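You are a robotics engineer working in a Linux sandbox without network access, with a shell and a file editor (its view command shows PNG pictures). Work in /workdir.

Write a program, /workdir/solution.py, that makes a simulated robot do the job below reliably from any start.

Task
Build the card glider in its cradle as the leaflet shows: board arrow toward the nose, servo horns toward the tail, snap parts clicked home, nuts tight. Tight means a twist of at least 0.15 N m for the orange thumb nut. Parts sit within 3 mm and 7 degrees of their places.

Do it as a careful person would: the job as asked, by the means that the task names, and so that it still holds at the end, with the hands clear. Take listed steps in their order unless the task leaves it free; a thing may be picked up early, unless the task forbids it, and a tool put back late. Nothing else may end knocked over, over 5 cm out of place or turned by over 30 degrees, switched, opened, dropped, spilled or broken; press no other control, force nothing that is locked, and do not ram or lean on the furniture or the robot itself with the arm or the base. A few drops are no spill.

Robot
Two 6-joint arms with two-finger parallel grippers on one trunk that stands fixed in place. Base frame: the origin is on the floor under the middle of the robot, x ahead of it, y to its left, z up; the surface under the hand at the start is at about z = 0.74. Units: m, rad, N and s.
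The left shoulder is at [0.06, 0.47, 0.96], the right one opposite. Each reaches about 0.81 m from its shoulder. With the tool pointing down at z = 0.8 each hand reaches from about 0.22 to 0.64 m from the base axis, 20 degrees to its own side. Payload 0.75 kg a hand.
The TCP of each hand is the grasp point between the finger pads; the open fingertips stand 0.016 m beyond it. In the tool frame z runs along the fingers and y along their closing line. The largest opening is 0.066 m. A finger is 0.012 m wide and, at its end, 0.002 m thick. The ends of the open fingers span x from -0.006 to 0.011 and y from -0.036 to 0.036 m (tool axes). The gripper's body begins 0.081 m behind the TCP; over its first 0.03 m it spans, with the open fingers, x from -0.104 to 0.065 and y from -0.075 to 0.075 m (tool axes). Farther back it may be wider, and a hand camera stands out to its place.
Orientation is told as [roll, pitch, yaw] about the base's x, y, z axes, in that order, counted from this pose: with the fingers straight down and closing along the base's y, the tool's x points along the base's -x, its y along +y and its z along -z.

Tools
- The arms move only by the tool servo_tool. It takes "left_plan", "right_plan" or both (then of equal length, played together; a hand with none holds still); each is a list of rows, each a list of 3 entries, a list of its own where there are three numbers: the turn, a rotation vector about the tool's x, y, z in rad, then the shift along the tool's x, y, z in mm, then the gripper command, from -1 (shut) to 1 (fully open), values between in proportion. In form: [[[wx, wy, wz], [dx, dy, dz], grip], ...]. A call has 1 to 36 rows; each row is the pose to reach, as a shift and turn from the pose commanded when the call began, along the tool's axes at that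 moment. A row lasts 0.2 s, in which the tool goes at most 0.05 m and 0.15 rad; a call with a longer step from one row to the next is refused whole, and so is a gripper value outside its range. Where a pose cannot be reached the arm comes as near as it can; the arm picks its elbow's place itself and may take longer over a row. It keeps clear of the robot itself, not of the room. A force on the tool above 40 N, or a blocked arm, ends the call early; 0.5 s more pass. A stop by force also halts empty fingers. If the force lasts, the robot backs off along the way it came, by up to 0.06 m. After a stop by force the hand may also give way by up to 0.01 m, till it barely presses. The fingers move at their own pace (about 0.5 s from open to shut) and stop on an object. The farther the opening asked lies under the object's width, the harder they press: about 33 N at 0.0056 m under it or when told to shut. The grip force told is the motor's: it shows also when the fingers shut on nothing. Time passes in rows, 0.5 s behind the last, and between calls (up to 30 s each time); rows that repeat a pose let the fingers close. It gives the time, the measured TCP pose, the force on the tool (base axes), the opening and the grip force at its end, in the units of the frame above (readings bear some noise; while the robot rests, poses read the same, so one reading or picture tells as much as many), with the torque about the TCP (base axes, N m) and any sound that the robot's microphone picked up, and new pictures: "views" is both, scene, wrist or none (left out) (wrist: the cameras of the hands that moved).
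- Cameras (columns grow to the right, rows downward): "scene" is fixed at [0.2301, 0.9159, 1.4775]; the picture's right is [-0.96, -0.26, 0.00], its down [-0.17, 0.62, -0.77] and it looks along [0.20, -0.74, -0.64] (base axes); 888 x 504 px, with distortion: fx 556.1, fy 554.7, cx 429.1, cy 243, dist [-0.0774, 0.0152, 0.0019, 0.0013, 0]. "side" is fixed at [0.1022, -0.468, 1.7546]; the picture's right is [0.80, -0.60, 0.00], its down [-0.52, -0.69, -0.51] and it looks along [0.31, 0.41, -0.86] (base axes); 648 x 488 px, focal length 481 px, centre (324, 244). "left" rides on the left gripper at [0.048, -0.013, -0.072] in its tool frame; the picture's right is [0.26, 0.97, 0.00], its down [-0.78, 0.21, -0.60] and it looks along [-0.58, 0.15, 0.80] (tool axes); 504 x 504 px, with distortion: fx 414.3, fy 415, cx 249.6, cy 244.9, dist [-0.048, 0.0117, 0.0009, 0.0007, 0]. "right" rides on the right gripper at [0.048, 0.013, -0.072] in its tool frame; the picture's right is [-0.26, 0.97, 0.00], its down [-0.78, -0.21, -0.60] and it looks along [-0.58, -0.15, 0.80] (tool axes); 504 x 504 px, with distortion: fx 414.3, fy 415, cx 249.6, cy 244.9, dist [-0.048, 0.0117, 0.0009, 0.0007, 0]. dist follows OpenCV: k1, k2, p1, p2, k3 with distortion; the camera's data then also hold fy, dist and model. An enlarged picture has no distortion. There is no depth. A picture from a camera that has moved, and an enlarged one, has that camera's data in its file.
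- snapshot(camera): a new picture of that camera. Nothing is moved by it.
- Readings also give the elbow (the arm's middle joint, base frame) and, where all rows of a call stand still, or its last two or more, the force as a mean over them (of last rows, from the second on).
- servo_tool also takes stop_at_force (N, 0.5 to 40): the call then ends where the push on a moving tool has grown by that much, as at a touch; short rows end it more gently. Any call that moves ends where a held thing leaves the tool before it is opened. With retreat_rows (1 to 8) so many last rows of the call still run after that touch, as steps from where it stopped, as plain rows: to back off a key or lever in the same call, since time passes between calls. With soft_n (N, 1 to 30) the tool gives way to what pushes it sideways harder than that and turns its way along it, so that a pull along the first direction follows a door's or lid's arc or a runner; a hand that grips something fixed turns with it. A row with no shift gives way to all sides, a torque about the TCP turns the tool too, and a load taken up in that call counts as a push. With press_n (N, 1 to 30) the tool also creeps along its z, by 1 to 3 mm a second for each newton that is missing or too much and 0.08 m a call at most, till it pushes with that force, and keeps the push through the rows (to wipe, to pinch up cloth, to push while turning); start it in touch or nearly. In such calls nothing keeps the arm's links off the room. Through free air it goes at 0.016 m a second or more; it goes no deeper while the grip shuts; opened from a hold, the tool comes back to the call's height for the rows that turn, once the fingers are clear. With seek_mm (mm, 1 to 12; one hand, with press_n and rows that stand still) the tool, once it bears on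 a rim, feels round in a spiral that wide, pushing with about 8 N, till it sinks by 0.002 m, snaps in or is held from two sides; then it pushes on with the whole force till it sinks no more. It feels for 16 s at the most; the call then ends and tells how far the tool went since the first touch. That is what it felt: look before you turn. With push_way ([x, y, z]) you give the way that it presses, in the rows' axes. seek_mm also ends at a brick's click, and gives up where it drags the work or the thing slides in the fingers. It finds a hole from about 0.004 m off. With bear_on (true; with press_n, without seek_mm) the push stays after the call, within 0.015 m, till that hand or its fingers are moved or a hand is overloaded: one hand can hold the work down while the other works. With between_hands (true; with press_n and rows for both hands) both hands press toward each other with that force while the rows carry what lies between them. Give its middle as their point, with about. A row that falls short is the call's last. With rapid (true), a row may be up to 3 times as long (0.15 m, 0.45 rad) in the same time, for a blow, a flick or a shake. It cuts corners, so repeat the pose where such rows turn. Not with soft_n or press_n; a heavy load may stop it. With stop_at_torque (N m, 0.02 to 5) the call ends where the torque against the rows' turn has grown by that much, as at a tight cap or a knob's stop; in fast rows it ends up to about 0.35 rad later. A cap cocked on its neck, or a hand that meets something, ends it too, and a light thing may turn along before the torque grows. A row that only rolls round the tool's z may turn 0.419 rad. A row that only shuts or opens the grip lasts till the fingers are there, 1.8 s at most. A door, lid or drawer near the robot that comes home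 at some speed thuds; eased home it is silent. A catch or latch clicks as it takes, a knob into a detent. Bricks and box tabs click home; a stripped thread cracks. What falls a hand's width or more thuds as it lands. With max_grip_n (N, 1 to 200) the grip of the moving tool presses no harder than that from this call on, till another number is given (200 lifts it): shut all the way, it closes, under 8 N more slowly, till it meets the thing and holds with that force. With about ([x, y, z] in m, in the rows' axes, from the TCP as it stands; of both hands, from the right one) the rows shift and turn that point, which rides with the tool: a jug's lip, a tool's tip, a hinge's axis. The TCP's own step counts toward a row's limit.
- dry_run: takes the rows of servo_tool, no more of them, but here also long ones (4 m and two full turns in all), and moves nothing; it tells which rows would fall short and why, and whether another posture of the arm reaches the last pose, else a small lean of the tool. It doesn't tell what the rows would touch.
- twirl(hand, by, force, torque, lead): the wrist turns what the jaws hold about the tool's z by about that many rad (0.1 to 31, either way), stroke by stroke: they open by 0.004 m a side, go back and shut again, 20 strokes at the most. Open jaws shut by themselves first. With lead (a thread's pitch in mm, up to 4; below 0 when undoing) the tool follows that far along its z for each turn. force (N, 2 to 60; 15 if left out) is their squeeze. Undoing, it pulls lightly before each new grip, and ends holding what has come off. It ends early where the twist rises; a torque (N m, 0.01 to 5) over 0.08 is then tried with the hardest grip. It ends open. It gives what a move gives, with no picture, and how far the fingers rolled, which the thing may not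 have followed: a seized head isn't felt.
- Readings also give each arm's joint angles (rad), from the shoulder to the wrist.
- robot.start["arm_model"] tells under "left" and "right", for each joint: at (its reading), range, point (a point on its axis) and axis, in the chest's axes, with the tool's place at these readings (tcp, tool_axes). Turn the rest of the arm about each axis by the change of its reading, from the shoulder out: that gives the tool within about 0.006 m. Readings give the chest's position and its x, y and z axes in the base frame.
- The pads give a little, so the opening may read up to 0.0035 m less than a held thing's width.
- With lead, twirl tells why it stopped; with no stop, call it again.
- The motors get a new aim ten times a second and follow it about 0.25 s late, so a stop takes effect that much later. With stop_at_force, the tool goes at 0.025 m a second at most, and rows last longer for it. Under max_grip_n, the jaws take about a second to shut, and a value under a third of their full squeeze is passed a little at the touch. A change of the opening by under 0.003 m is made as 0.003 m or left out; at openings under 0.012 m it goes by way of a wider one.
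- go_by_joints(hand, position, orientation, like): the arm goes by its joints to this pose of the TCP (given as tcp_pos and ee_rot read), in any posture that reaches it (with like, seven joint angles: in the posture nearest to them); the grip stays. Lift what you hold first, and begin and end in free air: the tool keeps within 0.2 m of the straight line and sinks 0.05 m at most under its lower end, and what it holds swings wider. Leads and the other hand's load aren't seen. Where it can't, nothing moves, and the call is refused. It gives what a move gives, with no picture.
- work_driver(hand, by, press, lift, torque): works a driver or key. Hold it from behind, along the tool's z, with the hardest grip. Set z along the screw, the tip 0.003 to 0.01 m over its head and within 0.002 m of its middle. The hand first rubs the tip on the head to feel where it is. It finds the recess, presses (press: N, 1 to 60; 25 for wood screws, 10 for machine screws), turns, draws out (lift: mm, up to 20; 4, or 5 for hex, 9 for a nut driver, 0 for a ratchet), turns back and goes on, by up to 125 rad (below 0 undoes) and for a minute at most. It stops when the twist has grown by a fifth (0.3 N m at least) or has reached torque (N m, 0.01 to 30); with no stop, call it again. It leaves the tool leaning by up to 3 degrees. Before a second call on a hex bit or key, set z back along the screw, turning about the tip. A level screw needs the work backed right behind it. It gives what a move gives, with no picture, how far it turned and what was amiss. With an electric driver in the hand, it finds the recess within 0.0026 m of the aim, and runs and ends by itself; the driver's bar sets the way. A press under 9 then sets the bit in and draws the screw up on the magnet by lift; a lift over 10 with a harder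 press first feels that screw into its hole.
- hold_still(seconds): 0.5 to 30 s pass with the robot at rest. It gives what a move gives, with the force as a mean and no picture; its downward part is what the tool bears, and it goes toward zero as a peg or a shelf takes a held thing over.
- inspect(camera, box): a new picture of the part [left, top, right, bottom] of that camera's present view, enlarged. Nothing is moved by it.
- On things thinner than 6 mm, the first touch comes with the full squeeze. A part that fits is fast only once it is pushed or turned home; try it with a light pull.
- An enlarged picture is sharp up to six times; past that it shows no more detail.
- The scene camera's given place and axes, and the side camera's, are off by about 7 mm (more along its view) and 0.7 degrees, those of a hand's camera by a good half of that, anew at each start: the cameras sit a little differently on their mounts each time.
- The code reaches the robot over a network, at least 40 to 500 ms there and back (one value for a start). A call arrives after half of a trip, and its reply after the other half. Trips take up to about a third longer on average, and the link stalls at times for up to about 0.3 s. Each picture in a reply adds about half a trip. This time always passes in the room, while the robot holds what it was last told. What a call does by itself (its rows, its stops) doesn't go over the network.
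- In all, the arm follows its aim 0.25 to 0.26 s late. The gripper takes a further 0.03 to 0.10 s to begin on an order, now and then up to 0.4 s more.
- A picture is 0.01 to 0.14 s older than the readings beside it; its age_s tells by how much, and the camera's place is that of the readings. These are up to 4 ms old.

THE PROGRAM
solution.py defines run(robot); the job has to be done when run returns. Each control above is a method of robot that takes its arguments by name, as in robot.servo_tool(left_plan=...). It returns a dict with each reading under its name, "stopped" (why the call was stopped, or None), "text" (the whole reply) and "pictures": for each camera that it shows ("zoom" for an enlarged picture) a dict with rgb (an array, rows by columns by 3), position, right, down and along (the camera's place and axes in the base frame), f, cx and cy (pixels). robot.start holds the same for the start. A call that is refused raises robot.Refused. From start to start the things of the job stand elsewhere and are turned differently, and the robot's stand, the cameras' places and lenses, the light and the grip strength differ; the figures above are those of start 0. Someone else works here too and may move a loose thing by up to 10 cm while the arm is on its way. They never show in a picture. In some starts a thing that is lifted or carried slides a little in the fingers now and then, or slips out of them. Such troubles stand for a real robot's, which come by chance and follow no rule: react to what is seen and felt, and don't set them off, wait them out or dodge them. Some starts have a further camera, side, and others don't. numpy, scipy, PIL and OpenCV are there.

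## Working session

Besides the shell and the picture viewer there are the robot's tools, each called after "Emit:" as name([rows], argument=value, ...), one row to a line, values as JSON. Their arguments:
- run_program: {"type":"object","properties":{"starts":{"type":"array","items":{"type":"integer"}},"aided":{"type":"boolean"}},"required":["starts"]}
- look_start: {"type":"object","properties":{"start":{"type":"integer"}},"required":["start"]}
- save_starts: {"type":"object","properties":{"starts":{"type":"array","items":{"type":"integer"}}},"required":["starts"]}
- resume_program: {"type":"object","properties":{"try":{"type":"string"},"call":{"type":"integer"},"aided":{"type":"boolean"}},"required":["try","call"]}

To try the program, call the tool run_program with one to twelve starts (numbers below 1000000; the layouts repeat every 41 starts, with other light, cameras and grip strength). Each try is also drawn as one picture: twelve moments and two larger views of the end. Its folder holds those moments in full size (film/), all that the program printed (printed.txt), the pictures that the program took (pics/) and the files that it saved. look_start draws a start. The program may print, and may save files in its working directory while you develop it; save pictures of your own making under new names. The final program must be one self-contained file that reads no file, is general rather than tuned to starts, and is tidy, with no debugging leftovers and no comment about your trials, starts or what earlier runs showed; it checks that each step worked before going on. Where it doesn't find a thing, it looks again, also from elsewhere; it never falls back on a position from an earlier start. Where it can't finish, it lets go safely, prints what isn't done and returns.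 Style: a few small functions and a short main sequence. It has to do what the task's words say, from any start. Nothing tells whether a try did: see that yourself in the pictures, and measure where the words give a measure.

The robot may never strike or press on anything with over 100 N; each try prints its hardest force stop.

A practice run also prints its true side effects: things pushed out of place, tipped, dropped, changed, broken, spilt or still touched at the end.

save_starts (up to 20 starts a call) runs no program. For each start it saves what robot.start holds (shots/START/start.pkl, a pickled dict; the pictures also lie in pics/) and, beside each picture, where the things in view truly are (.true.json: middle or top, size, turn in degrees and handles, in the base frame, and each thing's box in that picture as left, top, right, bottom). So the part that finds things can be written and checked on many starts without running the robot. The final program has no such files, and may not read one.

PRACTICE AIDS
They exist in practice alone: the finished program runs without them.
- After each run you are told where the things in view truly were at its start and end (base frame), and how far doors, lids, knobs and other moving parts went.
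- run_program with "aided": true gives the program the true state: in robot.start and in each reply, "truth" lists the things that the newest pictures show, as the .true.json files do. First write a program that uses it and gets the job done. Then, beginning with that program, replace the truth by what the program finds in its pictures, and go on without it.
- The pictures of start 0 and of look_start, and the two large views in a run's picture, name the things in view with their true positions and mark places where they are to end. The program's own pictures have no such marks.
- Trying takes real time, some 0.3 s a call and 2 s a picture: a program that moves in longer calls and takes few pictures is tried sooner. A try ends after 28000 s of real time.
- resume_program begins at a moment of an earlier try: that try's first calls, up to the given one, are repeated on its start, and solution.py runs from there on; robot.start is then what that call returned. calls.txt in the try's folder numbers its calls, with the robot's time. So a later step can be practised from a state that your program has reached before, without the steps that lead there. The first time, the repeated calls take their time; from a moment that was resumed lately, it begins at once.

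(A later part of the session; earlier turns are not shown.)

Emit:
run_program(starts=[0,5,8,11,12,20,21,27,30,31,33,36], aided=true)

```text
start 0: the program ran to its end; ended at 973 s after 507 calls; force stops 0; side effects: none; picture: runs/024_start0/film.png
truly, at the start (base frame, m): glider battery middle [0.661, -0.182, 0.751], turned -75.0 degrees; glider receiver middle [0.31, 0.012, 0.75], turned -78.0 degrees; card tailplane middle [0.339, 0.427, 0.745], turned 78.0 degrees; glider servo middle [0.617, 0.332, 0.757], turned 27.0 degrees; glider servo middle [0.568, 0.009, 0.757], turned 29.0 degrees; glider servo middle [0.558, 0.081, 0.757], turned -82.0 degrees; glider servo middle [0.309, 0.245, 0.757], turned -95.0 degrees; left card wing middle [0.601, -0.358, 0.745], turned 123.0 degrees; right card wing middle [0.405, -0.202, 0.745], turned -172.0 degrees; glider control board middle [0.326, 0.106, 0.745], turned 105.0 degrees; glider tail boom middle [0.41, 0.332, 0.754], turned -2.0 degrees; card tail fin middle [0.489, 0.471, 0.746], turned 136.0 degrees; glider nose middle [0.567, -0.117, 0.752], turned -180.0 degrees; clear glider hatch middle [0.694, 0.473, 0.751], turned -42.0 degrees; orange thumb nut middle [0.305, -0.414, 0.749], turned 128.0 degrees; orange thumb nut middle [0.334, -0.345, 0.749], turned 118.0 degrees
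truly, at the end (base frame, m): glider battery middle [0.661, -0.182, 0.751], turned -75.0 degrees; glider receiver middle [0.31, 0.012, 0.75], turned -78.0 degrees; card tailplane middle [0.339, 0.427, 0.745], turned 78.0 degrees; glider servo middle [0.517, 0.107, 0.791], turned -91.0 degrees; glider servo middle [0.568, 0.009, 0.757], turned 29.0 degrees; glider servo middle [0.46, 0.199, 0.791], turned -90.0 degrees; glider servo middle [0.403, 0.107, 0.791], turned -90.0 degrees; left card wing middle [0.601, -0.358, 0.745], turned 123.0 degrees; right card wing middle [0.405, -0.202, 0.745], turned -172.0 degrees; glider control board middle [0.326, 0.106, 0.745], turned 105.0 degrees; glider tail boom middle [0.461, 0.231, 0.792], turned -90.0 degrees; card tail fin middle [0.489, 0.471, 0.746], turned 136.0 degrees; glider nose middle [0.567, -0.117, 0.752], turned -180.0 degrees; clear glider hatch middle [0.694, 0.473, 0.751], turned -42.0 degrees; orange thumb nut middle [0.305, -0.414, 0.749], turned 128.0 degrees; orange thumb nut middle [0.334, -0.345, 0.749], turned 118.0 degrees
boom ok
servo ok
servo ok
servo ok

start 5: the program ran to its end; ended at 1741 s after 859 calls; force stops 0; side effects: none; picture: runs/024_start5/film.png
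truly, at the start (base frame, m): glider battery middle [0.37, -0.38, 0.751], turned 178.0 degrees; glider receiver middle [0.228, -0.014, 0.75], turned -156.0 degrees; card tailplane middle [0.304, 0.482, 0.745], turned 104.0 degrees; glider servo middle [0.423, 0.289, 0.757], turned -124.0 degrees; glider servo middle [0.53, 0.039, 0.757], turned 148.0 degrees; glider servo middle [0.245, 0.376, 0.757], turned 105.0 degrees; glider servo middle [0.256, 0.297, 0.757], turned -47.0 degrees; left card wing middle [0.549, -0.192, 0.745], turned 47.0 degrees; right card wing middle [0.272, -0.12, 0.745], turned -110.0 degrees; glider control board middle [0.622, -0.055, 0.745], turned 95.0 degrees; glider tail boom middle [0.441, 0.414, 0.762], turned -93.0 degrees; card tail fin middle [0.352, 0.299, 0.746], turned 3.0 degrees; glider nose middle [0.474, -0.423, 0.752], turned -86.0 degrees; clear glider hatch middle [0.601, 0.384, 0.751], turned -141.0 degrees; orange thumb nut middle [0.28, -0.318, 0.749], turned 36.0 degrees; orange thumb nut middle [0.341, -0.228, 0.749], turned 161.0 degrees
truly, at the end (base frame, m): glider battery middle [0.37, -0.38, 0.751], turned 178.0 degrees; card tailplane middle [0.404, 0.244, 0.775], turned -82.0 degrees; glider servo middle [0.525, 0.481, 0.757], turned 0.0 degrees; glider servo middle [0.53, 0.039, 0.757], turned 148.0 degrees; glider servo middle [0.245, 0.376, 0.757], turned 105.0 degrees; glider servo middle [0.256, 0.297, 0.757], turned -47.0 degrees; left card wing middle [0.557, -0.272, 0.745], turned 54.0 degrees; right card wing middle [0.272, -0.12, 0.745], turned -110.0 degrees; glider control board middle [0.41, 0.014, 0.779], turned -91.0 degrees; glider tail boom middle [0.596, 0.264, 0.762], turned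 -150.0 degrees; card tail fin middle [0.505, 0.18, 0.776], turned 120.0 degrees; glider nose middle [0.474, -0.423, 0.752], turned -86.0 degrees; clear glider hatch middle [0.601, 0.384, 0.751], turned -141.0 degrees; orange thumb nut middle [0.28, -0.318, 0.749], turned 36.0 degrees; orange thumb nut middle [0.341, -0.228, 0.749], turned 161.0 degrees; green servo carton middle [0.345, -0.855, 0.748], turned -82.0 degrees
board ok
boom FAILED Trouble('the boom slipped in the fingers')
tailplane ok
fin FAILED Trouble('the fin does not go into its seat')

start 8: the program ran to its end; ended at 806 s after 340 calls; force stops 0; side effects: none; picture: runs/024_start8/film.png
truly, at the start (base frame, m): glider battery middle [0.668, -0.259, 0.751], turned 14.0 degrees; glider receiver middle [0.6, -0.022, 0.75], turned -28.0 degrees; card tailplane middle [0.408, 0.389, 0.745], turned -9.0 degrees; glider servo middle [0.288, 0.307, 0.757], turned -90.0 degrees; glider servo middle [0.579, 0.307, 0.757], turned 89.0 degrees; glider servo middle [0.339, 0.587, 0.757], turned 137.0 degrees; glider servo middle [0.33, 0.374, 0.757], turned -32.0 degrees; left card wing middle [0.51, -0.151, 0.745], turned -111.0 degrees; right card wing middle [0.334, -0.208, 0.745], turned 12.0 degrees; glider control board middle [0.559, 0.137, 0.745], turned 111.0 degrees; glider tail boom middle [0.724, 0.464, 0.754], turned -125.0 degrees; card tail fin middle [0.309, 0.14, 0.746], turned -90.0 degrees; glider nose middle [0.527, -0.29, 0.752], turned -145.0 degrees; clear glider hatch middle [0.527, 0.478, 0.751], turned 103.0 degrees; orange thumb nut middle [0.352, -0.368, 0.749], turned 55.0 degrees; orange thumb nut middle [0.458, -0.363, 0.749], turned -148.0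 degrees
truly, at the end (base frame, m): glider battery middle [0.46, 0.012, 0.776], turned -90.0 degrees; glider receiver middle [0.6, -0.022, 0.75], turned -28.0 degrees; card tailplane middle [0.408, 0.389, 0.745], turned -9.0 degrees; glider servo middle [0.288, 0.307, 0.757], turned -90.0 degrees; glider servo middle [0.579, 0.307, 0.757], turned 89.0 degrees; glider servo middle [0.339, 0.587, 0.757], turned 137.0 degrees; glider servo middle [0.33, 0.374, 0.757], turned -32.0 degrees; left card wing middle [0.51, -0.151, 0.745], turned -111.0 degrees; right card wing middle [0.348, 0.045, 0.789], turned -89.0 degrees; glider control board middle [0.559, 0.137, 0.745], turned 111.0 degrees; glider tail boom middle [0.724, 0.464, 0.754], turned -125.0 degrees; card tail fin middle [0.309, 0.14, 0.746], turned -90.0 degrees; glider nose middle [0.527, -0.29, 0.752], turned -145.0 degrees; clear glider hatch middle [0.527, 0.478, 0.751], turned 103.0 degrees; orange thumb nut middle [0.402, 0.027, 0.803], turned -51.0 degrees; orange thumb nut middle [0.458, -0.363, 0.749], turned -148.0 degrees
battery ok
right wing ok
nut ok

start 11: the program ran to its end; ended at 1238 s after 548 calls; force stops 0; side effects: none; picture: runs/024_start11/film.png
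truly, at the start (base frame, m): glider battery middle [0.244, -0.281, 0.751], turned 37.0 degrees; glider receiver middle [0.27, 0.186, 0.75], turned -141.0 degrees; card tailplane middle [0.344, 0.397, 0.745], turned 151.0 degrees; glider servo middle [0.594, 0.256, 0.757], turned 88.0 degrees; glider servo middle [0.261, 0.522, 0.757], turned 148.0 degrees; glider servo middle [0.226, 0.282, 0.757], turned -24.0 degrees; glider servo middle [0.235, 0.012, 0.757], turned -94.0 degrees; left card wing middle [0.541, -0.228, 0.745], turned 11.0 degrees; right card wing middle [0.318, -0.178, 0.745], turned -87.0 degrees; glider control board middle [0.546, 0.214, 0.745], turned -7.0 degrees; glider tail boom middle [0.62, 0.36, 0.754], turned 178.0 degrees; card tail fin middle [0.575, 0.305, 0.748], turned 168.0 degrees; glider nose middle [0.536, -0.069, 0.752], turned -88.0 degrees; clear glider hatch middle [0.542, 0.529, 0.751], turned 85.0 degrees; orange thumb nut middle [0.345, -0.335, 0.749], turned 1.0 degrees; orange thumb nut middle [0.634, -0.245, 0.749], turned -47.0 degrees
truly, at the end (base frame, m): glider battery middle [0.244, -0.281, 0.751], turned 37.0 degrees; glider receiver middle [0.27, 0.186, 0.75], turned -141.0 degrees; card tailplane middle [0.344, 0.397, 0.745], turned 151.0 degrees; glider servo middle [0.594, 0.256, 0.757], turned 88.0 degrees; glider servo middle [0.261, 0.522, 0.757], turned 148.0 degrees; glider servo middle [0.226, 0.282, 0.757], turned -24.0 degrees; glider servo middle [0.235, 0.012, 0.757], turned -94.0 degrees; left card wing middle [0.522, 0.046, 0.789], turned -90.0 degrees; right card wing middle [0.318, -0.178, 0.745], turned -87.0 degrees; glider control board middle [0.546, 0.214, 0.745], turned -7.0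 degrees; glider tail boom middle [0.411, 0.23, 0.792], turned -91.0 degrees; card tail fin middle [0.575, 0.305, 0.746], turned 168.0 degrees; glider nose middle [0.41, -0.056, 0.782], turned -90.0 degrees; clear glider hatch middle [0.542, 0.529, 0.751], turned 85.0 degrees; orange thumb nut middle [0.345, -0.335, 0.749], turned 1.0 degrees; orange thumb nut middle [0.634, -0.245, 0.749], turned -47.0 degrees
boom ok
left wing ok
nose ok

start 12: the program ran to its end; ended at 1373 s after 664 calls; force stops 0; side effects: none; picture: runs/024_start12/film.png
truly, at the start (base frame, m): glider battery middle [0.451, -0.354, 0.751], turned 75.0 degrees; glider receiver middle [0.571, 0.016, 0.75], turned -89.0 degrees; card tailplane middle [0.47, 0.406, 0.745], turned -131.0 degrees; glider servo middle [0.327, 0.317, 0.757], turned 121.0 degrees; glider servo middle [0.482, 0.279, 0.757], turned 17.0 degrees; glider servo middle [0.313, 0.041, 0.757], turned -66.0 degrees; glider servo middle [0.349, -0.11, 0.757], turned -13.0 degrees; left card wing middle [0.715, -0.321, 0.745], turned -4.0 degrees; right card wing middle [0.326, -0.223, 0.745], turned 167.0 degrees; glider control board middle [0.556, 0.162, 0.745], turned -125.0 degrees; glider tail boom middle [0.641, 0.116, 0.754], turned -87.0 degrees; card tail fin middle [0.309, 0.135, 0.746], turned -53.0 degrees; glider nose middle [0.626, -0.174, 0.752], turned -100.0 degrees; clear glider hatch middle [0.664, 0.317, 0.751], turned -9.0 degrees; orange thumb nut middle [0.334, -0.357, 0.749], turned 101.0 degrees; orange thumb nut middle [0.565, -0.465, 0.749], turned 127.0 degrees
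truly, at the end (base frame, m): glider battery middle [0.451, -0.354, 0.751], turned 75.0 degrees; glider receiver middle [0.46, 0.014, 0.775], turned 90.0 degrees; card tailplane middle [0.461, 0.192, 0.775], turned -94.0 degrees; glider servo middle [0.327, 0.317, 0.757], turned 121.0 degrees; glider servo middle [0.482, 0.279, 0.757], turned 17.0 degrees; glider servo middle [0.313, 0.041, 0.757], turned -66.0 degrees; glider servo middle [0.349, -0.11, 0.757], turned -13.0 degrees; left card wing middle [0.715, -0.321, 0.745], turned -4.0 degrees; right card wing middle [0.326, -0.223, 0.745], turned 167.0 degrees; glider control board middle [0.516, 0.548, 0.745], turned 0.0 degrees; glider tail boom middle [0.319, 0.403, 0.754], turned -44.0 degrees; card tail fin middle [0.399, 0.266, 0.776], turned -151.0 degrees; glider nose middle [0.626, -0.174, 0.752], turned -100.0 degrees; clear glider hatch middle [0.664, 0.317, 0.751], turned -9.0 degrees; orange thumb nut middle [0.334, -0.357, 0.749], turned 101.0 degrees; orange thumb nut middle [0.565, -0.465, 0.749], turned 127.0 degrees
receiver ok
boom FAILED Trouble('the boom is not where it was')
tailplane ok
fin FAILED Trouble('the fin does not go into its seat')

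start 20: the program ran to its end; ended at 1677 s after 761 calls; force stops 2, the hardest at 40 N; side effects: none; picture: runs/024_start20/film.png
truly, at the start (base frame, m): glider battery middle [0.362, -0.489, 0.751], turned 142.0 degrees; glider receiver middle [0.691, 0.279, 0.75], turned 144.0 degrees; card tailplane middle [0.344, 0.303, 0.745], turned -146.0 degrees; glider servo middle [0.296, -0.129, 0.757], turned 109.0 degrees; glider servo middle [0.543, 0.144, 0.757], turned 74.0 degrees; glider servo middle [0.631, 0.074, 0.757], turned 12.0 degrees; glider servo middle [0.283, 0.113, 0.757], turned 124.0 degrees; left card wing middle [0.578, -0.248, 0.745], turned -84.0 degrees; right card wing middle [0.392, -0.256, 0.745], turned 3.0 degrees; glider control board middle [0.587, 0.222, 0.745], turned 53.0 degrees; glider tail boom middle [0.47, 0.309, 0.762], turned -86.0 degrees; card tail fin middle [0.443, 0.493, 0.746], turned 57.0 degrees; glider nose middle [0.555, -0.375, 0.752], turned -138.0 degrees; clear glider hatch middle [0.574, 0.373, 0.751], turned -101.0 degrees; orange thumb nut middle [0.398, -0.396, 0.749], turned 8.0 degrees; orange thumb nut middle [0.3, -0.216, 0.749], turned 146.0 degrees
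truly, at the end (base frame, m): glider battery middle [0.362, -0.489, 0.751], turned 142.0 degrees; glider receiver middle [0.691, 0.279, 0.75], turned 144.0 degrees; card tailplane middle [0.344, 0.303, 0.745], turned -146.0 degrees; glider servo middle [0.517, 0.005, 0.79], turned -90.0 degrees; glider servo middle [0.403, 0.006, 0.79], turned -90.0 degrees; glider servo middle [0.493, 0.411, 0.746], turned 0.0 degrees; glider servo middle [0.462, 0.089, 0.767], turned -90.0 degrees; left card wing middle [0.578, -0.248, 0.745], turned -84.0 degrees; right card wing middle [0.392, -0.256, 0.745], turned 3.0 degrees; glider control board middle [0.587, 0.222, 0.745], turned 53.0 degrees; glider tail boom middle [0.304, 0.032, 0.762], turned 30.0 degrees; card tail fin middle [0.443, 0.493, 0.746], turned 57.0 degrees; glider nose middle [0.555, -0.375, 0.752], turned -138.0 degrees; clear glider hatch middle [0.574, 0.373, 0.751], turned -101.0 degrees; orange thumb nut middle [0.398, -0.396, 0.749], turned 8.0 degrees
servo ok
servo ok
boom FAILED Trouble('the boom does not go into its seat')
servo ok

start 21: the program ran to its end; ended at 748 s after 320 calls; force stops 0; side effects: none; picture: runs/024_start21/film.png
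truly, at the start (base frame, m): glider battery middle [0.393, -0.18, 0.751], turned 165.0 degrees; glider receiver middle [0.53, 0.213, 0.75], turned -112.0 degrees; card tailplane middle [0.293, 0.453, 0.745], turned 90.0 degrees; glider servo middle [0.303, 0.59, 0.757], turned 53.0 degrees; glider servo middle [0.526, 0.127, 0.757], turned -160.0 degrees; glider servo middle [0.269, 0.14, 0.757], turned -35.0 degrees; glider servo middle [0.334, 0.266, 0.757], turned -138.0 degrees; left card wing middle [0.53, -0.028, 0.745], turned -167.0 degrees; right card wing middle [0.289, -0.021, 0.745], turned 163.0 degrees; glider control board middle [0.259, 0.219, 0.745], turned 5.0 degrees; glider tail boom middle [0.472, 0.506, 0.762], turned -120.0 degrees; card tail fin middle [0.253, 0.353, 0.746], turned 29.0 degrees; glider nose middle [0.446, -0.282, 0.752], turned 89.0 degrees; clear glider hatch middle [0.629, 0.484, 0.751], turned -124.0 degrees; orange thumb nut middle [0.434, -0.048, 0.749], turned -32.0 degrees; orange thumb nut middle [0.294, -0.17, 0.749], turned 26.0 degrees
truly, at the end (base frame, m): glider battery middle [0.41, 0.063, 0.776], turned 90.0 degrees; glider receiver middle [0.53, 0.213, 0.75], turned -112.0 degrees; card tailplane middle [0.293, 0.453, 0.745], turned 90.0 degrees; glider servo middle [0.303, 0.59, 0.757], turned 53.0 degrees; glider servo middle [0.374, 0.516, 0.757], turned 0.0 degrees; glider servo middle [0.551, 0.294, 0.757], turned 0.0 degrees; glider servo middle [0.334, 0.266, 0.757], turned -138.0 degrees; left card wing middle [0.524, 0.096, 0.789], turned -90.0 degrees; right card wing middle [0.297, 0.096, 0.789], turned -90.0 degrees; glider control board middle [0.259, 0.219, 0.745], turned 5.0 degrees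; glider tail boom middle [0.472, 0.506, 0.762], turned -120.0 degrees; card tail fin middle [0.253, 0.353, 0.746], turned 29.0 degrees; glider nose middle [0.446, -0.282, 0.752], turned 89.0 degrees; clear glider hatch middle [0.629, 0.484, 0.751], turned -124.0 degrees; orange thumb nut middle [0.434, -0.048, 0.749], turned -32.0 degrees; orange thumb nut middle [0.294, -0.17, 0.749], turned 26.0 degrees
battery ok
left wing ok
right wing ok

start 27: the program ran to its end; ended at 575 s after 223 calls; force stops 0; side effects: none; picture: runs/024_start27/film.png
truly, at the start (base frame, m): glider battery middle [0.438, -0.241, 0.751], turned -73.0 degrees; glider receiver middle [0.575, 0.009, 0.75], turned -67.0 degrees; card tailplane middle [0.374, 0.378, 0.745], turned 14.0 degrees; glider servo middle [0.302, 0.088, 0.757], turned 77.0 degrees; glider servo middle [0.35, 0.084, 0.757], turned 129.0 degrees; glider servo middle [0.579, 0.234, 0.757], turned -105.0 degrees; glider servo middle [0.352, 0.199, 0.757], turned -12.0 degrees; left card wing middle [0.558, -0.277, 0.745], turned 158.0 degrees; right card wing middle [0.35, -0.113, 0.745], turned -139.0 degrees; glider control board middle [0.62, 0.143, 0.745], turned 87.0 degrees; glider tail boom middle [0.484, 0.472, 0.762], turned -82.0 degrees; card tail fin middle [0.281, 0.395, 0.746], turned 142.0 degrees; glider nose middle [0.723, -0.327, 0.752], turned 5.0 degrees; clear glider hatch middle [0.584, 0.399, 0.751], turned -101.0 degrees; orange thumb nut middle [0.527, -0.391, 0.749], turned 74.0 degrees; orange thumb nut middle [0.302, -0.348, 0.749], turned 58.0 degrees
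truly, at the end (base frame, m): glider battery middle [0.46, 0.012, 0.776], turned 90.0 degrees; glider receiver middle [0.459, 0.114, 0.775], turned -90.0 degrees; card tailplane middle [0.374, 0.378, 0.745], turned 14.0 degrees; glider servo middle [0.302, 0.088, 0.757], turned 77.0 degrees; glider servo middle [0.35, 0.084, 0.757], turned 129.0 degrees; glider servo middle [0.579, 0.234, 0.757], turned -105.0 degrees; glider servo middle [0.352, 0.199, 0.757], turned -12.0 degrees; left card wing middle [0.558, -0.277, 0.745], turned 158.0 degrees; right card wing middle [0.35, -0.113, 0.745], turned -139.0 degrees; glider control board middle [0.62, 0.143, 0.745], turned 87.0 degrees; glider tail boom middle [0.484, 0.472, 0.762], turned -82.0 degrees; card tail fin middle [0.281, 0.395, 0.746], turned 142.0 degrees; glider nose middle [0.723, -0.327, 0.752], turned 5.0 degrees; clear glider hatch middle [0.46, 0.06, 0.8], turned 90.0 degrees; orange thumb nut middle [0.527, -0.391, 0.749], turned 74.0 degrees; orange thumb nut middle [0.302, -0.348, 0.749], turned 58.0 degrees
receiver ok
battery ok
hatch ok

start 30: the program ran to its end; ended at 1219 s after 604 calls; force stops 0; side effects: none; picture: runs/024_start30/film.png
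truly, at the start (base frame, m): glider battery middle [0.284, 0.044, 0.751], turned 61.0 degrees; glider receiver middle [0.511, 0.274, 0.75], turned 121.0 degrees; card tailplane middle [0.333, 0.523, 0.745], turned -8.0 degrees; glider servo middle [0.261, 0.256, 0.757], turned -99.0 degrees; glider servo middle [0.556, 0.159, 0.757], turned -58.0 degrees; glider servo middle [0.252, 0.168, 0.757], turned 26.0 degrees; glider servo middle [0.291, 0.397, 0.757], turned -123.0 degrees; left card wing middle [0.545, -0.12, 0.745], turned -5.0 degrees; right card wing middle [0.428, -0.305, 0.745], turned -103.0 degrees; glider control board middle [0.325, 0.202, 0.745], turned -22.0 degrees; glider tail boom middle [0.434, 0.474, 0.754], turned -83.0 degrees; card tail fin middle [0.212, 0.35, 0.746], turned -65.0 degrees; glider nose middle [0.297, -0.287, 0.752], turned -5.0 degrees; clear glider hatch middle [0.576, 0.526, 0.751], turned -49.0 degrees; orange thumb nut middle [0.304, -0.177, 0.749], turned 89.0 degrees; orange thumb nut middle [0.537, -0.243, 0.749], turned 92.0 degrees
truly, at the end (base frame, m): glider battery middle [0.284, 0.044, 0.751], turned 61.0 degrees; glider receiver middle [0.511, 0.274, 0.75], turned 121.0 degrees; card tailplane middle [0.411, 0.345, 0.775], turned -89.0 degrees; glider servo middle [0.261, 0.256, 0.757], turned -99.0 degrees; glider servo middle [0.556, 0.159, 0.757], turned -58.0 degrees; glider servo middle [0.252, 0.168, 0.757], turned 26.0 degrees; glider servo middle [0.291, 0.397, 0.757], turned -123.0 degrees; left card wing middle [0.545, -0.12, 0.745], turned -5.0 degrees; right card wing middle [0.428, -0.305, 0.745], turned -103.0 degrees; glider control board middle [0.325, 0.202, 0.745], turned -22.0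 degrees; glider tail boom middle [0.516, 0.429, 0.762], turned -60.0 degrees; card tail fin middle [0.212, 0.35, 0.746], turned -65.0 degrees; glider nose middle [0.41, -0.005, 0.782], turned -90.0 degrees; clear glider hatch middle [0.576, 0.526, 0.751], turned -49.0 degrees; orange thumb nut middle [0.304, -0.177, 0.749], turned 89.0 degrees; orange thumb nut middle [0.537, -0.243, 0.749], turned 92.0 degrees
boom FAILED Trouble('the boom does not go into its seat')
tailplane ok
fin FAILED Trouble('no view for the left arm')
nose ok

start 31: the program ran to its end; ended at 1019 s after 462 calls; force stops 0; side effects: none; picture: runs/024_start31/film.png
truly, at the start (base frame, m): glider battery middle [0.333, -0.48, 0.751], turned -118.0 degrees; glider receiver middle [0.62, -0.008, 0.75], turned 7.0 degrees; card tailplane middle [0.31, 0.375, 0.745], turned -7.0 degrees; glider servo middle [0.45, 0.479, 0.757], turned 67.0 degrees; glider servo middle [0.289, -0.02, 0.757], turned 150.0 degrees; glider servo middle [0.545, 0.227, 0.757], turned 106.0 degrees; glider servo middle [0.592, 0.093, 0.757], turned 138.0 degrees; left card wing middle [0.556, -0.252, 0.745], turned 0.0 degrees; right card wing middle [0.345, -0.214, 0.745], turned -95.0 degrees; glider control board middle [0.649, -0.131, 0.745], turned -172.0 degrees; glider tail boom middle [0.482, 0.349, 0.762], turned -86.0 degrees; card tail fin middle [0.302, 0.153, 0.746], turned -17.0 degrees; glider nose middle [0.676, -0.418, 0.752], turned 26.0 degrees; clear glider hatch middle [0.758, 0.365, 0.751], turned 106.0 degrees; orange thumb nut middle [0.576, -0.452, 0.749], turned -72.0 degrees; orange thumb nut middle [0.405, -0.354, 0.749], turned -161.0 degrees
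truly, at the end (base frame, m): glider battery middle [0.333, -0.48, 0.751], turned -118.0 degrees; glider receiver middle [0.46, 0.014, 0.775], turned -90.0 degrees; card tailplane middle [0.31, 0.375, 0.745], turned -7.0 degrees; glider servo middle [0.45, 0.479, 0.757], turned 67.0 degrees; glider servo middle [0.289, -0.02, 0.757], turned 150.0 degrees; glider servo middle [0.545, 0.227, 0.757], turned 106.0 degrees; glider servo middle [0.592, 0.093, 0.757], turned 138.0 degrees; left card wing middle [0.573, -0.054, 0.789], turned -90.0 degrees; right card wing middle [0.345, -0.214, 0.745], turned -95.0 degrees; glider control board middle [0.649, -0.131, 0.745], turned -172.0 degrees; glider tail boom middle [0.482, 0.349, 0.762], turned -86.0 degrees; card tail fin middle [0.302, 0.153, 0.746], turned -17.0 degrees; glider nose middle [0.676, -0.418, 0.752], turned 26.0 degrees; clear glider hatch middle [0.758, 0.365, 0.751], turned 106.0 degrees; orange thumb nut middle [0.576, -0.452, 0.749], turned -72.0 degrees; orange thumb nut middle [0.518, -0.074, 0.803], turned 7.0 degrees
receiver ok
left wing ok
nut ok

start 33: the program ran to its end; ended at 846 s after 329 calls; force stops 0; side effects: none; picture: runs/024_start33/film.png
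truly, at the start (base frame, m): glider battery middle [0.482, -0.157, 0.751], turned -78.0 degrees; glider receiver middle [0.659, -0.142, 0.75], turned -65.0 degrees; card tailplane middle [0.328, 0.599, 0.745], turned -88.0 degrees; glider servo middle [0.289, 0.17, 0.757], turned 67.0 degrees; glider servo middle [0.443, 0.39, 0.757], turned -46.0 degrees; glider servo middle [0.239, 0.083, 0.757], turned -166.0 degrees; glider servo middle [0.319, 0.29, 0.757], turned 51.0 degrees; left card wing middle [0.506, -0.054, 0.745], turned -99.0 degrees; right card wing middle [0.346, -0.12, 0.745], turned -179.0 degrees; glider control board middle [0.423, 0.485, 0.745], turned 38.0 degrees; glider tail boom middle [0.311, 0.439, 0.754], turned 66.0 degrees; card tail fin middle [0.225, 0.278, 0.746], turned -69.0 degrees; glider nose middle [0.579, -0.185, 0.752], turned 42.0 degrees; clear glider hatch middle [0.559, 0.487, 0.751], turned 107.0 degrees; orange thumb nut middle [0.291, 0.009, 0.749], turned 28.0 degrees; orange thumb nut middle [0.304, 0.061, 0.749], turned -168.0 degrees
truly, at the end (base frame, m): glider battery middle [0.482, -0.157, 0.751], turned -78.0 degrees; glider receiver middle [0.659, -0.142, 0.75], turned -65.0 degrees; card tailplane middle [0.328, 0.599, 0.745], turned -88.0 degrees; glider servo middle [0.289, 0.17, 0.757], turned 67.0 degrees; glider servo middle [0.443, 0.39, 0.757], turned -46.0 degrees; glider servo middle [0.239, 0.083, 0.757], turned -166.0 degrees; glider servo middle [0.319, 0.29, 0.757], turned 51.0 degrees; left card wing middle [0.523, 0.096, 0.789], turned -90.0 degrees; right card wing middle [0.346, -0.12, 0.745], turned -179.0 degrees; glider control board middle [0.423, 0.485, 0.745], turned 38.0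 degrees; glider tail boom middle [0.311, 0.439, 0.754], turned 66.0 degrees; card tail fin middle [0.225, 0.278, 0.746], turned -69.0 degrees; glider nose middle [0.579, -0.185, 0.752], turned 42.0 degrees; clear glider hatch middle [0.559, 0.487, 0.751], turned 107.0 degrees; orange thumb nut middle [0.248, 0.039, 0.749], turned 73.0 degrees; orange thumb nut middle [0.468, 0.077, 0.803], turned 22.0 degrees
left wing ok
nut ok

start 36: the program ran to its end; ended at 406 s after 173 calls; force stops 0; side effects: none; picture: runs/024_start36/film.png
truly, at the start (base frame, m): glider battery middle [0.568, -0.164, 0.751], turned -101.0 degrees; glider receiver middle [0.308, 0.21, 0.75], turned 105.0 degrees; card tailplane middle [0.311, 0.544, 0.745], turned 24.0 degrees; glider servo middle [0.526, 0.217, 0.757], turned 125.0 degrees; glider servo middle [0.552, 0.286, 0.757], turned 111.0 degrees; glider servo middle [0.268, 0.035, 0.757], turned -87.0 degrees; glider servo middle [0.22, 0.053, 0.757], turned -130.0 degrees; left card wing middle [0.424, -0.116, 0.745], turned 15.0 degrees; right card wing middle [0.279, -0.104, 0.745], turned 10.0 degrees; glider control board middle [0.542, -0.003, 0.745], turned 174.0 degrees; glider tail boom middle [0.447, 0.536, 0.762], turned -88.0 degrees; card tail fin middle [0.364, 0.386, 0.746], turned -66.0 degrees; glider nose middle [0.429, -0.349, 0.752], turned -149.0 degrees; clear glider hatch middle [0.578, 0.47, 0.751], turned 136.0 degrees; orange thumb nut middle [0.639, -0.2, 0.749], turned -5.0 degrees; orange thumb nut middle [0.283, 0.15, 0.749], turned 118.0 degrees
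truly, at the end (base frame, m): glider battery middle [0.41, 0.061, 0.776], turned -90.0 degrees; glider receiver middle [0.308, 0.21, 0.75], turned 105.0 degrees; card tailplane middle [0.311, 0.544, 0.745], turned 24.0 degrees; glider servo middle [0.526, 0.217, 0.757], turned 125.0 degrees; glider servo middle [0.552, 0.286, 0.757], turned 111.0 degrees; glider servo middle [0.268, 0.035, 0.757], turned -87.0 degrees; glider servo middle [0.22, 0.053, 0.757], turned -130.0 degrees; left card wing middle [0.424, -0.116, 0.745], turned 15.0 degrees; right card wing middle [0.279, -0.104, 0.745], turned 10.0 degrees; glider control board middle [0.41, 0.113, 0.779], turned -89.0 degrees; glider tail boom middle [0.447, 0.536, 0.762], turned -88.0 degrees; card tail fin middle [0.364, 0.386, 0.746], turned -66.0 degrees; glider nose middle [0.429, -0.349, 0.752], turned -149.0 degrees; clear glider hatch middle [0.41, 0.109, 0.8], turned -90.0 degrees; orange thumb nut middle [0.639, -0.2, 0.749], turned -5.0 degrees; orange thumb nut middle [0.283, 0.15, 0.749], turned 118.0 degrees
board ok
battery ok
hatch ok
```

```bash
cd /workdir; cp -r src tmp/src_run024; for s in 0 5 8 11 12 20 21 27 30 31 33 36; do echo "== $s"; grep -E "TROUBLE|PLAN|ROOM|Traceback|Error|LOOSE|CHECKPOINT end" runs/024_start$s/log.txt | cut -c1-190 | sed 's/\[\([0-9 .-]*\)\]/\1/g'; done | head -190
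```

```text
== 0
  49 p020   135s LOOSE missing  
  52 p021   142s PLAN boom | left w22 o36 c0.0 lean 0 at 409. 356. | left w22 o36 c7.0 lean 47 at 395. 547. | left w28 o42 c0.0 lean 0 at 395. 540. | left w28 o42 c0.3 lean 0 at [459. 
  74 p025   189s PLAN boom | left w28 o42 c0.0 lean 0 at 389. 545. | left w28 o42 c0.3 lean 0 at 459. 232.
 185 p037   380s TROUBLE the boom does not go into its seat
 199 p038   409s PLAN boom | left w28 o42 c0.1 lean 0 at 609. 204. | left w28 o42 c2.1 lean 0 at 459. 232.
 301 p050   598s TROUBLE the boom does not go into its seat
 312 p051   618s PLAN boom | left w28 o42 c0.4 lean 23 at 466. 539. | left w28 o42 c2.3 lean 23 at 459. 232.
 395 p061   760s PLAN servo | left w13 o27 c0.2 lean 15 at 615. 335. | left w13 o22 c0.8 lean 15 at 515. 107.
 434 p068   832s PLAN servo | left w13 o27 c0.1 lean 0 at 306. 246. | left w13 o22 c0.2 lean 0 at 401. 107.
 466 p075   893s PLAN servo | left w13 o24 c9.5 lean 23 at 557.  82. | left w13 o27 c0.9 lean 23 at 458. 199.
 507 p081   973s CHECKPOINT end real 1840 cpu 221
== 5
  74 p032   214s LOOSE missing  [('boom', array([  4.34, -13.37,   0.16,   0.19,   0.04])), ('servo', array([  2.64, -12.29,  29.87,  -2.68,   2.51]))]
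  76 p033   247s PLAN board | right w40 o59 c9.1 lean 38 at 627. -55. | right w40 o54 c1.1 lean 37 at  470. -300. | right w40 o54 c0.4 lean 23 at  470. -300. | right w40 o54 c1.0 lean 
 101 p037   300s PLAN board | right w40 o54 c0.4 lean 23 at  470. -300. | right w40 o54 c1.0 lean 23 at 415.  13.
 142 p044   385s ROOM servo | left w13 o31 c1.9 lean 14 at 427. 288. | left w13 o27 c0.2 lean 15 at 530. 480.
 162 p048   434s TROUBLE the servo is not where it was
 170 p052   518s PLAN boom | left w28 o42 c0.0 lean 0 at 446. 413. | left w28 o42 c0.3 lean 0 at 415. 180.
 268 p064   695s TROUBLE the boom does not go into its seat
 284 p066   726s PLAN boom | left w28 o42 c0.1 lean 7 at 530. 144. | left w28 o42 c1.9 lean 8 at 414. 180.
 388 p078   913s TROUBLE the boom does not go into its seat
 401 p079   935s PLAN boom | left w28 o42 c0.2 lean 15 at 606. 276. | left w28 o42 c2.8 lean 15 at 414. 180.
 410 p081   958s TROUBLE the boom slipped in the fingers
 410 p081   958s Traceback (most recent call last):
Traceback (most recent call last):
Traceback (most recent call last):
== 8
  49 p020   145s LOOSE missing  [('boom', array([21.03, -8.01, -0.68,  0.66, -0.98]))]
  51 p021   150s PLAN battery | right w30 o51 c5.6 lean 32 at  665. -263. | right w30 o33 c2.7 lean 30 at 460.   9.
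  83 p028   213s PLAN right wing | right w60 o66 c1.6 lean 29 at  326. -155. | right w60 o66 c2.1 lean 30 at 402.  40.
 116 p035   280s PLAN nut | right w24 o38 c0.2 lean 14 at  351. -371. | right w24 o38 c0.4 lean 15 at 402.  25.
 340 p043   806s CHECKPOINT end real 1449 cpu 123
== 11
  49 p020   164s LOOSE missing  [('boom', array([ -9.42,  -3.83,   1.73, 179.29,   0.04]))]
  52 p021   172s PLAN boom | left w22 o36 c0.0 lean 2 at 617. 335. | left w22 o36 c7.0 lean 47 at 419. 539. | left w28 o42 c0.0 lean 0 at 412. 536. | left w28 o42 c0.3 lean 0 at [409. 
  73 p025   227s PLAN boom | left w28 o42 c0.0 lean 0 at 425. 542. | left w28 o42 c0.3 lean 0 at 409. 228.
 166 p037   422s TROUBLE the boom does not go into its seat
 177 p038   444s PLAN boom | left w28 o42 c0.4 lean 23 at 451. 475. | left w28 o42 c0.9 lean 23 at 408. 229.
 267 p050   643s TROUBLE the boom does not go into its seat
 280 p051   670s PLAN boom | left w28 o47 c1.8 lean 8 at 535. 379. | left w28 o42 c1.9 lean 8 at 409. 229.
 376 p063   870s TROUBLE the boom does not go into its seat
 387 p064   892s PLAN boom | left w28 o42 c0.7 lean 30 at 524. 380. | left w28 o42 c2.8 lean 30 at 409. 229.
 455 p074  1038s PLAN left wing | right w60 o66 c1.5 lean 38 at  552. -283. | right w60 o66 c8.3 lean 38 at 465.  41.
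 501 p081  1138s PLAN nose | right w56 o66 c1.4 lean 31 at 533. -71. | right w56 o66 c1.6 lean 30 at 406. -56.
 548 p087  1238s CHECKPOINT end real 2186 cpu 240
== 12
  57 p024   164s LOOSE missing  [('fin', array([13.53, -3.26,  0.07,  0.39,  0.18])), ('right wing', array([14.65, -1.9 ,  0.29,  0.62,  0.68])), ('board', array([14.07, -2.83,  0.69,  0.2
  60 p025   172s PLAN receiver | left w20 o36 c8.9 lean 33 at 578.   7. | left w20 o34 c0.7 lean 30 at 610. 420. | left w34 o48 c0.4 lean 23 at 610. 420. | left w34 o43 c1.4 lean 23 at
  87 p029   238s PLAN receiver | left w34 o48 c0.4 lean 23 at 614. 419. | left w34 o43 c1.4 lean 23 at 467.   7.
 119 p036   301s PLAN boom | left w22 o43 c6.5 lean 34 at 650. 106. | left w22 o36 c7.5 lean 54 at 361. 539. | left w28 o42 c0.2 lean 15 at 368. 536. | left w28 o42 c0.5 lean 15 at [46
 131 p038   334s TROUBLE the fingers missed the boom
 135 p039   342s PLAN boom | left w22 o50 c9.9 lean 33 at 690. 109. | left w22 o36 c7.5 lean 54 at 362. 536. | left w28 o42 c0.2 lean 15 at 366. 542. | left w28 o42 c0.5 lean 15 at [46
 157 p043   392s PLAN boom | left w22 o50 c17.8 lean 61 at 363. 532. | left w22 o36 c7.0 lean 47 at 585. 496. | left w28 o42 c0.2 lean 15 at 588. 504. | left w28 o42 c0.5 lean 15 at [4
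 159 p044   408s TROUBLE the boom is not where it was
 164 p046   420s PLAN boom | left w22 o50 c10.0 lean 60 at 363. 532. | left w22 o36 c7.0 lean 47 at 585. 496. | left w28 o42 c0.2 lean 15 at 588. 504. | left w28 o42 c0.5 lean 15 at [4
 173 p048   447s TROUBLE the fingers missed the boom
 176 p049   453s PLAN boom | left w28 o42 c1.6 lean 44 at 358. 526. | left w28 o42 c1.7 lean 45 at 405. 331. | left w28 o42 c1.7 lean 45 at 405. 331. | left w28 o42 c3.3 lean 45 at [46
 197 p053   522s PLAN boom | left w28 o42 c1.7 lean 45 at 417. 348. | left w28 o42 c4.3 lean 45 at 468. 123.
 202 p055   541s TROUBLE the boom is not where it was
 202 p055   541s Traceback (most recent call last):
Traceback (most recent call last):
Traceback (most recent call last):
== 20
  48 p020   143s LOOSE missing  [('boom', array([ -1.77, -26.46,   0.03,  -0.92,   0.51]))]
  51 p021   155s PLAN servo | left w13 o27 c0.7 lean 30 at 282. 116. | left w13 o22 c4.3 lean 30 at 517.  10.
  63 p024   178s TROUBLE dev drop
  69 p026   201s PLAN servo | right w13 o27 c1.2 lean 38 at  297. -124. | right w13 o22 c4.7 lean 37 at 518.  10.
 132 p033   342s PLAN servo | left w13 o29 c2.6 lean 15 at 542. 151. | left w13 o22 c0.6 lean 8 at 403.  10.
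 175 p040   427s PLAN boom | left w28 o42 c0.0 lean 7 at 468. 315. | left w28 o42 c0.3 lean 8 at 460. 135.
 322 p052   754s TROUBLE the boom does not go into its seat
 332 p053   772s PLAN boom | left w28 o42 c0.0 lean 7 at 314. 156. | left w28 o42 c1.7 lean 8 at 459. 135.
 453 p065   977s TROUBLE the boom does not go into its seat
 465 p066  1001s PLAN boom | left w28 o42 c1.6 lean 44 at 350. 106. | left w28 o42 c1.7 lean 45 at 425. 371. | left w28 o42 c1.7 lean 45 at 425. 371. | left w28 o42 c3.4 lean 45 at [46
 468 p067  1035s TROUBLE the boom is not where it was
 474 p069  1051s PLAN boom | left w28 o42 c1.3 lean 39 at 350. 107. | left w28 o42 c2.2 lean 53 at 435. 389. | left w28 o42 c1.7 lean 45 at 435. 389. | left w28 o42 c3.4 lean 45 at [45
 499 p073  1128s PLAN boom | left w28 o42 c1.7 lean 45 at 425. 365. | left w28 o42 c3.4 lean 45 at 459. 136.
 598 p085  1316s TROUBLE the boom does not go into its seat
 598 p085  1316s Traceback (most recent call last):
Traceback (most recent call last):
== 21
  51 p021   152s LOOSE missing  
  53 p022   157s PLAN battery | right w30 o44 c0.0 lean 0 at  394. -174. | right w30 o44 c0.0 lean 0 at 370. -80. | left w30 o44 c0.6 lean 23 at 370. -80. | left w30 o33 c1.5 lean 23 a
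  76 p026   206s PLAN battery | left w30 o44 c0.8 lean 21 at 369. -79. | left w30 o33 c1.5 lean 23 at 411.  68.
 104 p033   272s ROOM servo | left w13 o22 c0.2 lean 7 at 525. 133. | left w13 o27 c0.0 lean 8 at 370. 520.
 134 p037   337s PLAN left wing | right w28 o36 c8.3 lean 26 at 515.  29. | right w28 o42 c0.5 lean 23 at  364. -105. | left w60 o66 c2.5 lean 23 at  364. -105. | left w60 o66 c1.0 lea
 149 p039   371s TROUBLE the fingers missed the left wing
 152 p040   378s PLAN left wing | left w28 o41 c14.5 lean 13 at 512.  44. | left w28 o42 c0.0 lean 0 at 538. 266. | left w60 o66 c0.4 lean 0 at 538. 266. | left w60 o66 c0.2 lean 0 at 
 187 p044   453s PLAN left wing | left w60 o66 c0.4 lean 0 at 536. 267. | left w60 o66 c0.2 lean 0 at 469.  98.
 222 p051   524s ROOM servo | left w38 o52 c0.0 lean 2 at 270. 143. | left w38 o52 c0.0 lean 0 at 550. 300.
 247 p055   581s PLAN right wing | left w60 o66 c0.6 lean 8 at 269. -67. | left w60 o66 c0.1 lean 8 at 353.  98.
 262 p058   613s TROUBLE dev drop
 268 p060   628s PLAN right wing | left w60 o66 c0.8 lean 23 at 256. -72. | left w60 o66 c0.8 lean 23 at 353.  98.
 280 p062   656s TROUBLE the right wing slipped in the fingers
 286 p064   672s PLAN right wing | left w60 o66 c0.8 lean 23 at 256. -74. | left w60 o66 c1.6 lean 23 at 353.  98.
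 320 p070   748s CHECKPOINT end real 1426 cpu 191
== 27
  75 p032   222s LOOSE missing  [('battery', array([ 6.45, 12.69,  1.61,  0.67,  0.08])), ('nut', array([-0.06,  7.29,  3.08, -5.86, 47.28]))]
  78 p033   252s PLAN receiver | right w20 o40 c10.7 lean 47 at 573.  13. | right w20 o34 c5.7 lean 45 at 330. 160. | left w34 o48 c0.0 lean 0 at 330. 160. | left w34 o48 c0.1 lean 0 a
 103 p037   319s PLAN receiver | left w34 o48 c0.0 lean 1 at 331. 162. | left w34 o48 c0.1 lean 0 at 459. 117.
 132 p044   381s PLAN battery | right w30 o44 c0.4 lean 23 at  439. -238. | right w30 o33 c4.0 lean 23 at 459.  16.
 145 p047   407s TROUBLE dev drop
 150 p049   419s PLAN battery | right w30 o44 c0.4 lean 23 at  457. -281. | right w30 o33 c4.0 lean 23 at 459.  16.
 182 p056   487s PLAN hatch | left w12 o26 c0.0 lean 8 at 583. 402. | left w12 o26 c0.2 lean 8 at 458.  63.
 223 p062   574s CHECKPOINT end real 1276 cpu 205
== 30
  49 p020   157s LOOSE missing  [('boom', array([  -4.48,    6.36,   -0.51, -179.74,    0.54]))]
  52 p021   164s PLAN boom | left w22 o36 c0.0 lean 0 at 453. 482. | left w22 o36 c7.0 lean 47 at 458. 484. | left w28 o42 c0.0 lean 0 at 454. 478. | left w28 o42 c0.3 lean 0 at [408. 
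  74 p025   218s PLAN boom | left w28 o42 c0.0 lean 0 at 463. 490. | left w28 o42 c0.3 lean 0 at 408. 285.
 165 p037   392s TROUBLE the boom does not go into its seat
 177 p038   414s PLAN boom | left w28 o42 c0.4 lean 23 at 587. 315. | left w28 o42 c1.0 lean 23 at 408. 285.
 268 p050   592s TROUBLE the boom does not go into its seat
 281 p051   615s PLAN boom | left w28 o42 c0.1 lean 8 at 574. 356. | left w28 o42 c2.1 lean 8 at 408. 286.
 388 p063   806s TROUBLE the boom does not go into its seat
 401 p064   830s PLAN boom | left w28 o42 c0.2 lean 15 at 587. 316. | left w28 o42 c3.1 lean 15 at 409. 286.
 506 p076  1018s TROUBLE the boom does not go into its seat
 506 p076  1018s Traceback (most recent call last):
Traceback (most recent call last):
Traceback (most recent call last):
== 31
  48 p020   133s LOOSE missing  [('receiver', array([ 7.23, 14.64, -0.35,  1.8 ,  0.48])), ('nose', array([10.39, 20.25,  1.5 , -0.16,  0.23])), ('servo', array([ 4.73, 12.58, -0.36, -0.38
  51 p021   145s PLAN receiver | left w20 o41 c9.6 lean 46 at 620.  -5. | left w20 o34 c1.7 lean 45 at 350. 540. | left w34 o48 c0.4 lean 23 at 350. 540. | left w34 o43 c0.9 lean 23 at
  71 p025   190s PLAN receiver | left w34 o48 c0.4 lean 22 at 350. 540. | left w34 o43 c0.9 lean 23 at 460.  17.
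 101 p032   251s PLAN left wing | right w60 o66 c0.8 lean 23 at  560. -304. | right w60 o66 c1.3 lean 23 at 517. -55.
 138 p039   327s PLAN nut | right w24 o38 c0.2 lean 15 at  405. -351. | right w24 o38 c0.9 lean 15 at 517. -70.
 462 p047  1019s CHECKPOINT end real 1699 cpu 154
== 33
  49 p020   151s LOOSE missing  
  51 p021   156s PLAN left wing | left w60 o66 c6.6 lean 30 at 450. -49. | left w60 o66 c2.3 lean 30 at 467.  92.
  90 p028   240s PLAN nut | left w24 o38 c0.0 lean 7 at 289.   9. | left w24 o38 c0.2 lean 8 at 467.  77.
 105 p031   270s TROUBLE dev drop
 110 p033   288s PLAN nut | left w24 o38 c0.4 lean 22 at 302.  62. | left w24 o38 c1.0 lean 23 at 466.  77.
 329 p041   846s CHECKPOINT end real 1542 cpu 154
== 36
  50 p020   136s LOOSE missing  [('battery', array([-12.51,  -2.78,  -0.12,  -0.78,   0.39])), ('nut', array([-12.44,  -5.42,  -1.28,   4.08,   0.2 ]))]
  52 p021   141s PLAN board | left w40 o59 c7.2 lean 37 at 540.   0. | left w40 o54 c2.7 lean 37 at 406. 116.
  89 p028   231s PLAN battery | right w30 o44 c0.7 lean 30 at  566. -161. | right w30 o33 c8.0 lean 30 at 407.  64.
 116 p035   287s PLAN hatch | left w12 o26 c0.0 lean 0 at 572. 473. | left w12 o26 c0.1 lean 0 at 406. 112.
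 129 p038   317s TROUBLE dev drop
 135 p040   330s PLAN hatch | left w12 o26 c0.0 lean 0 at 572. 472. | left w12 o26 c0.1 lean 0 at 406. 112.
 173 p046   406s CHECKPOINT end real 895 cpu 122
```

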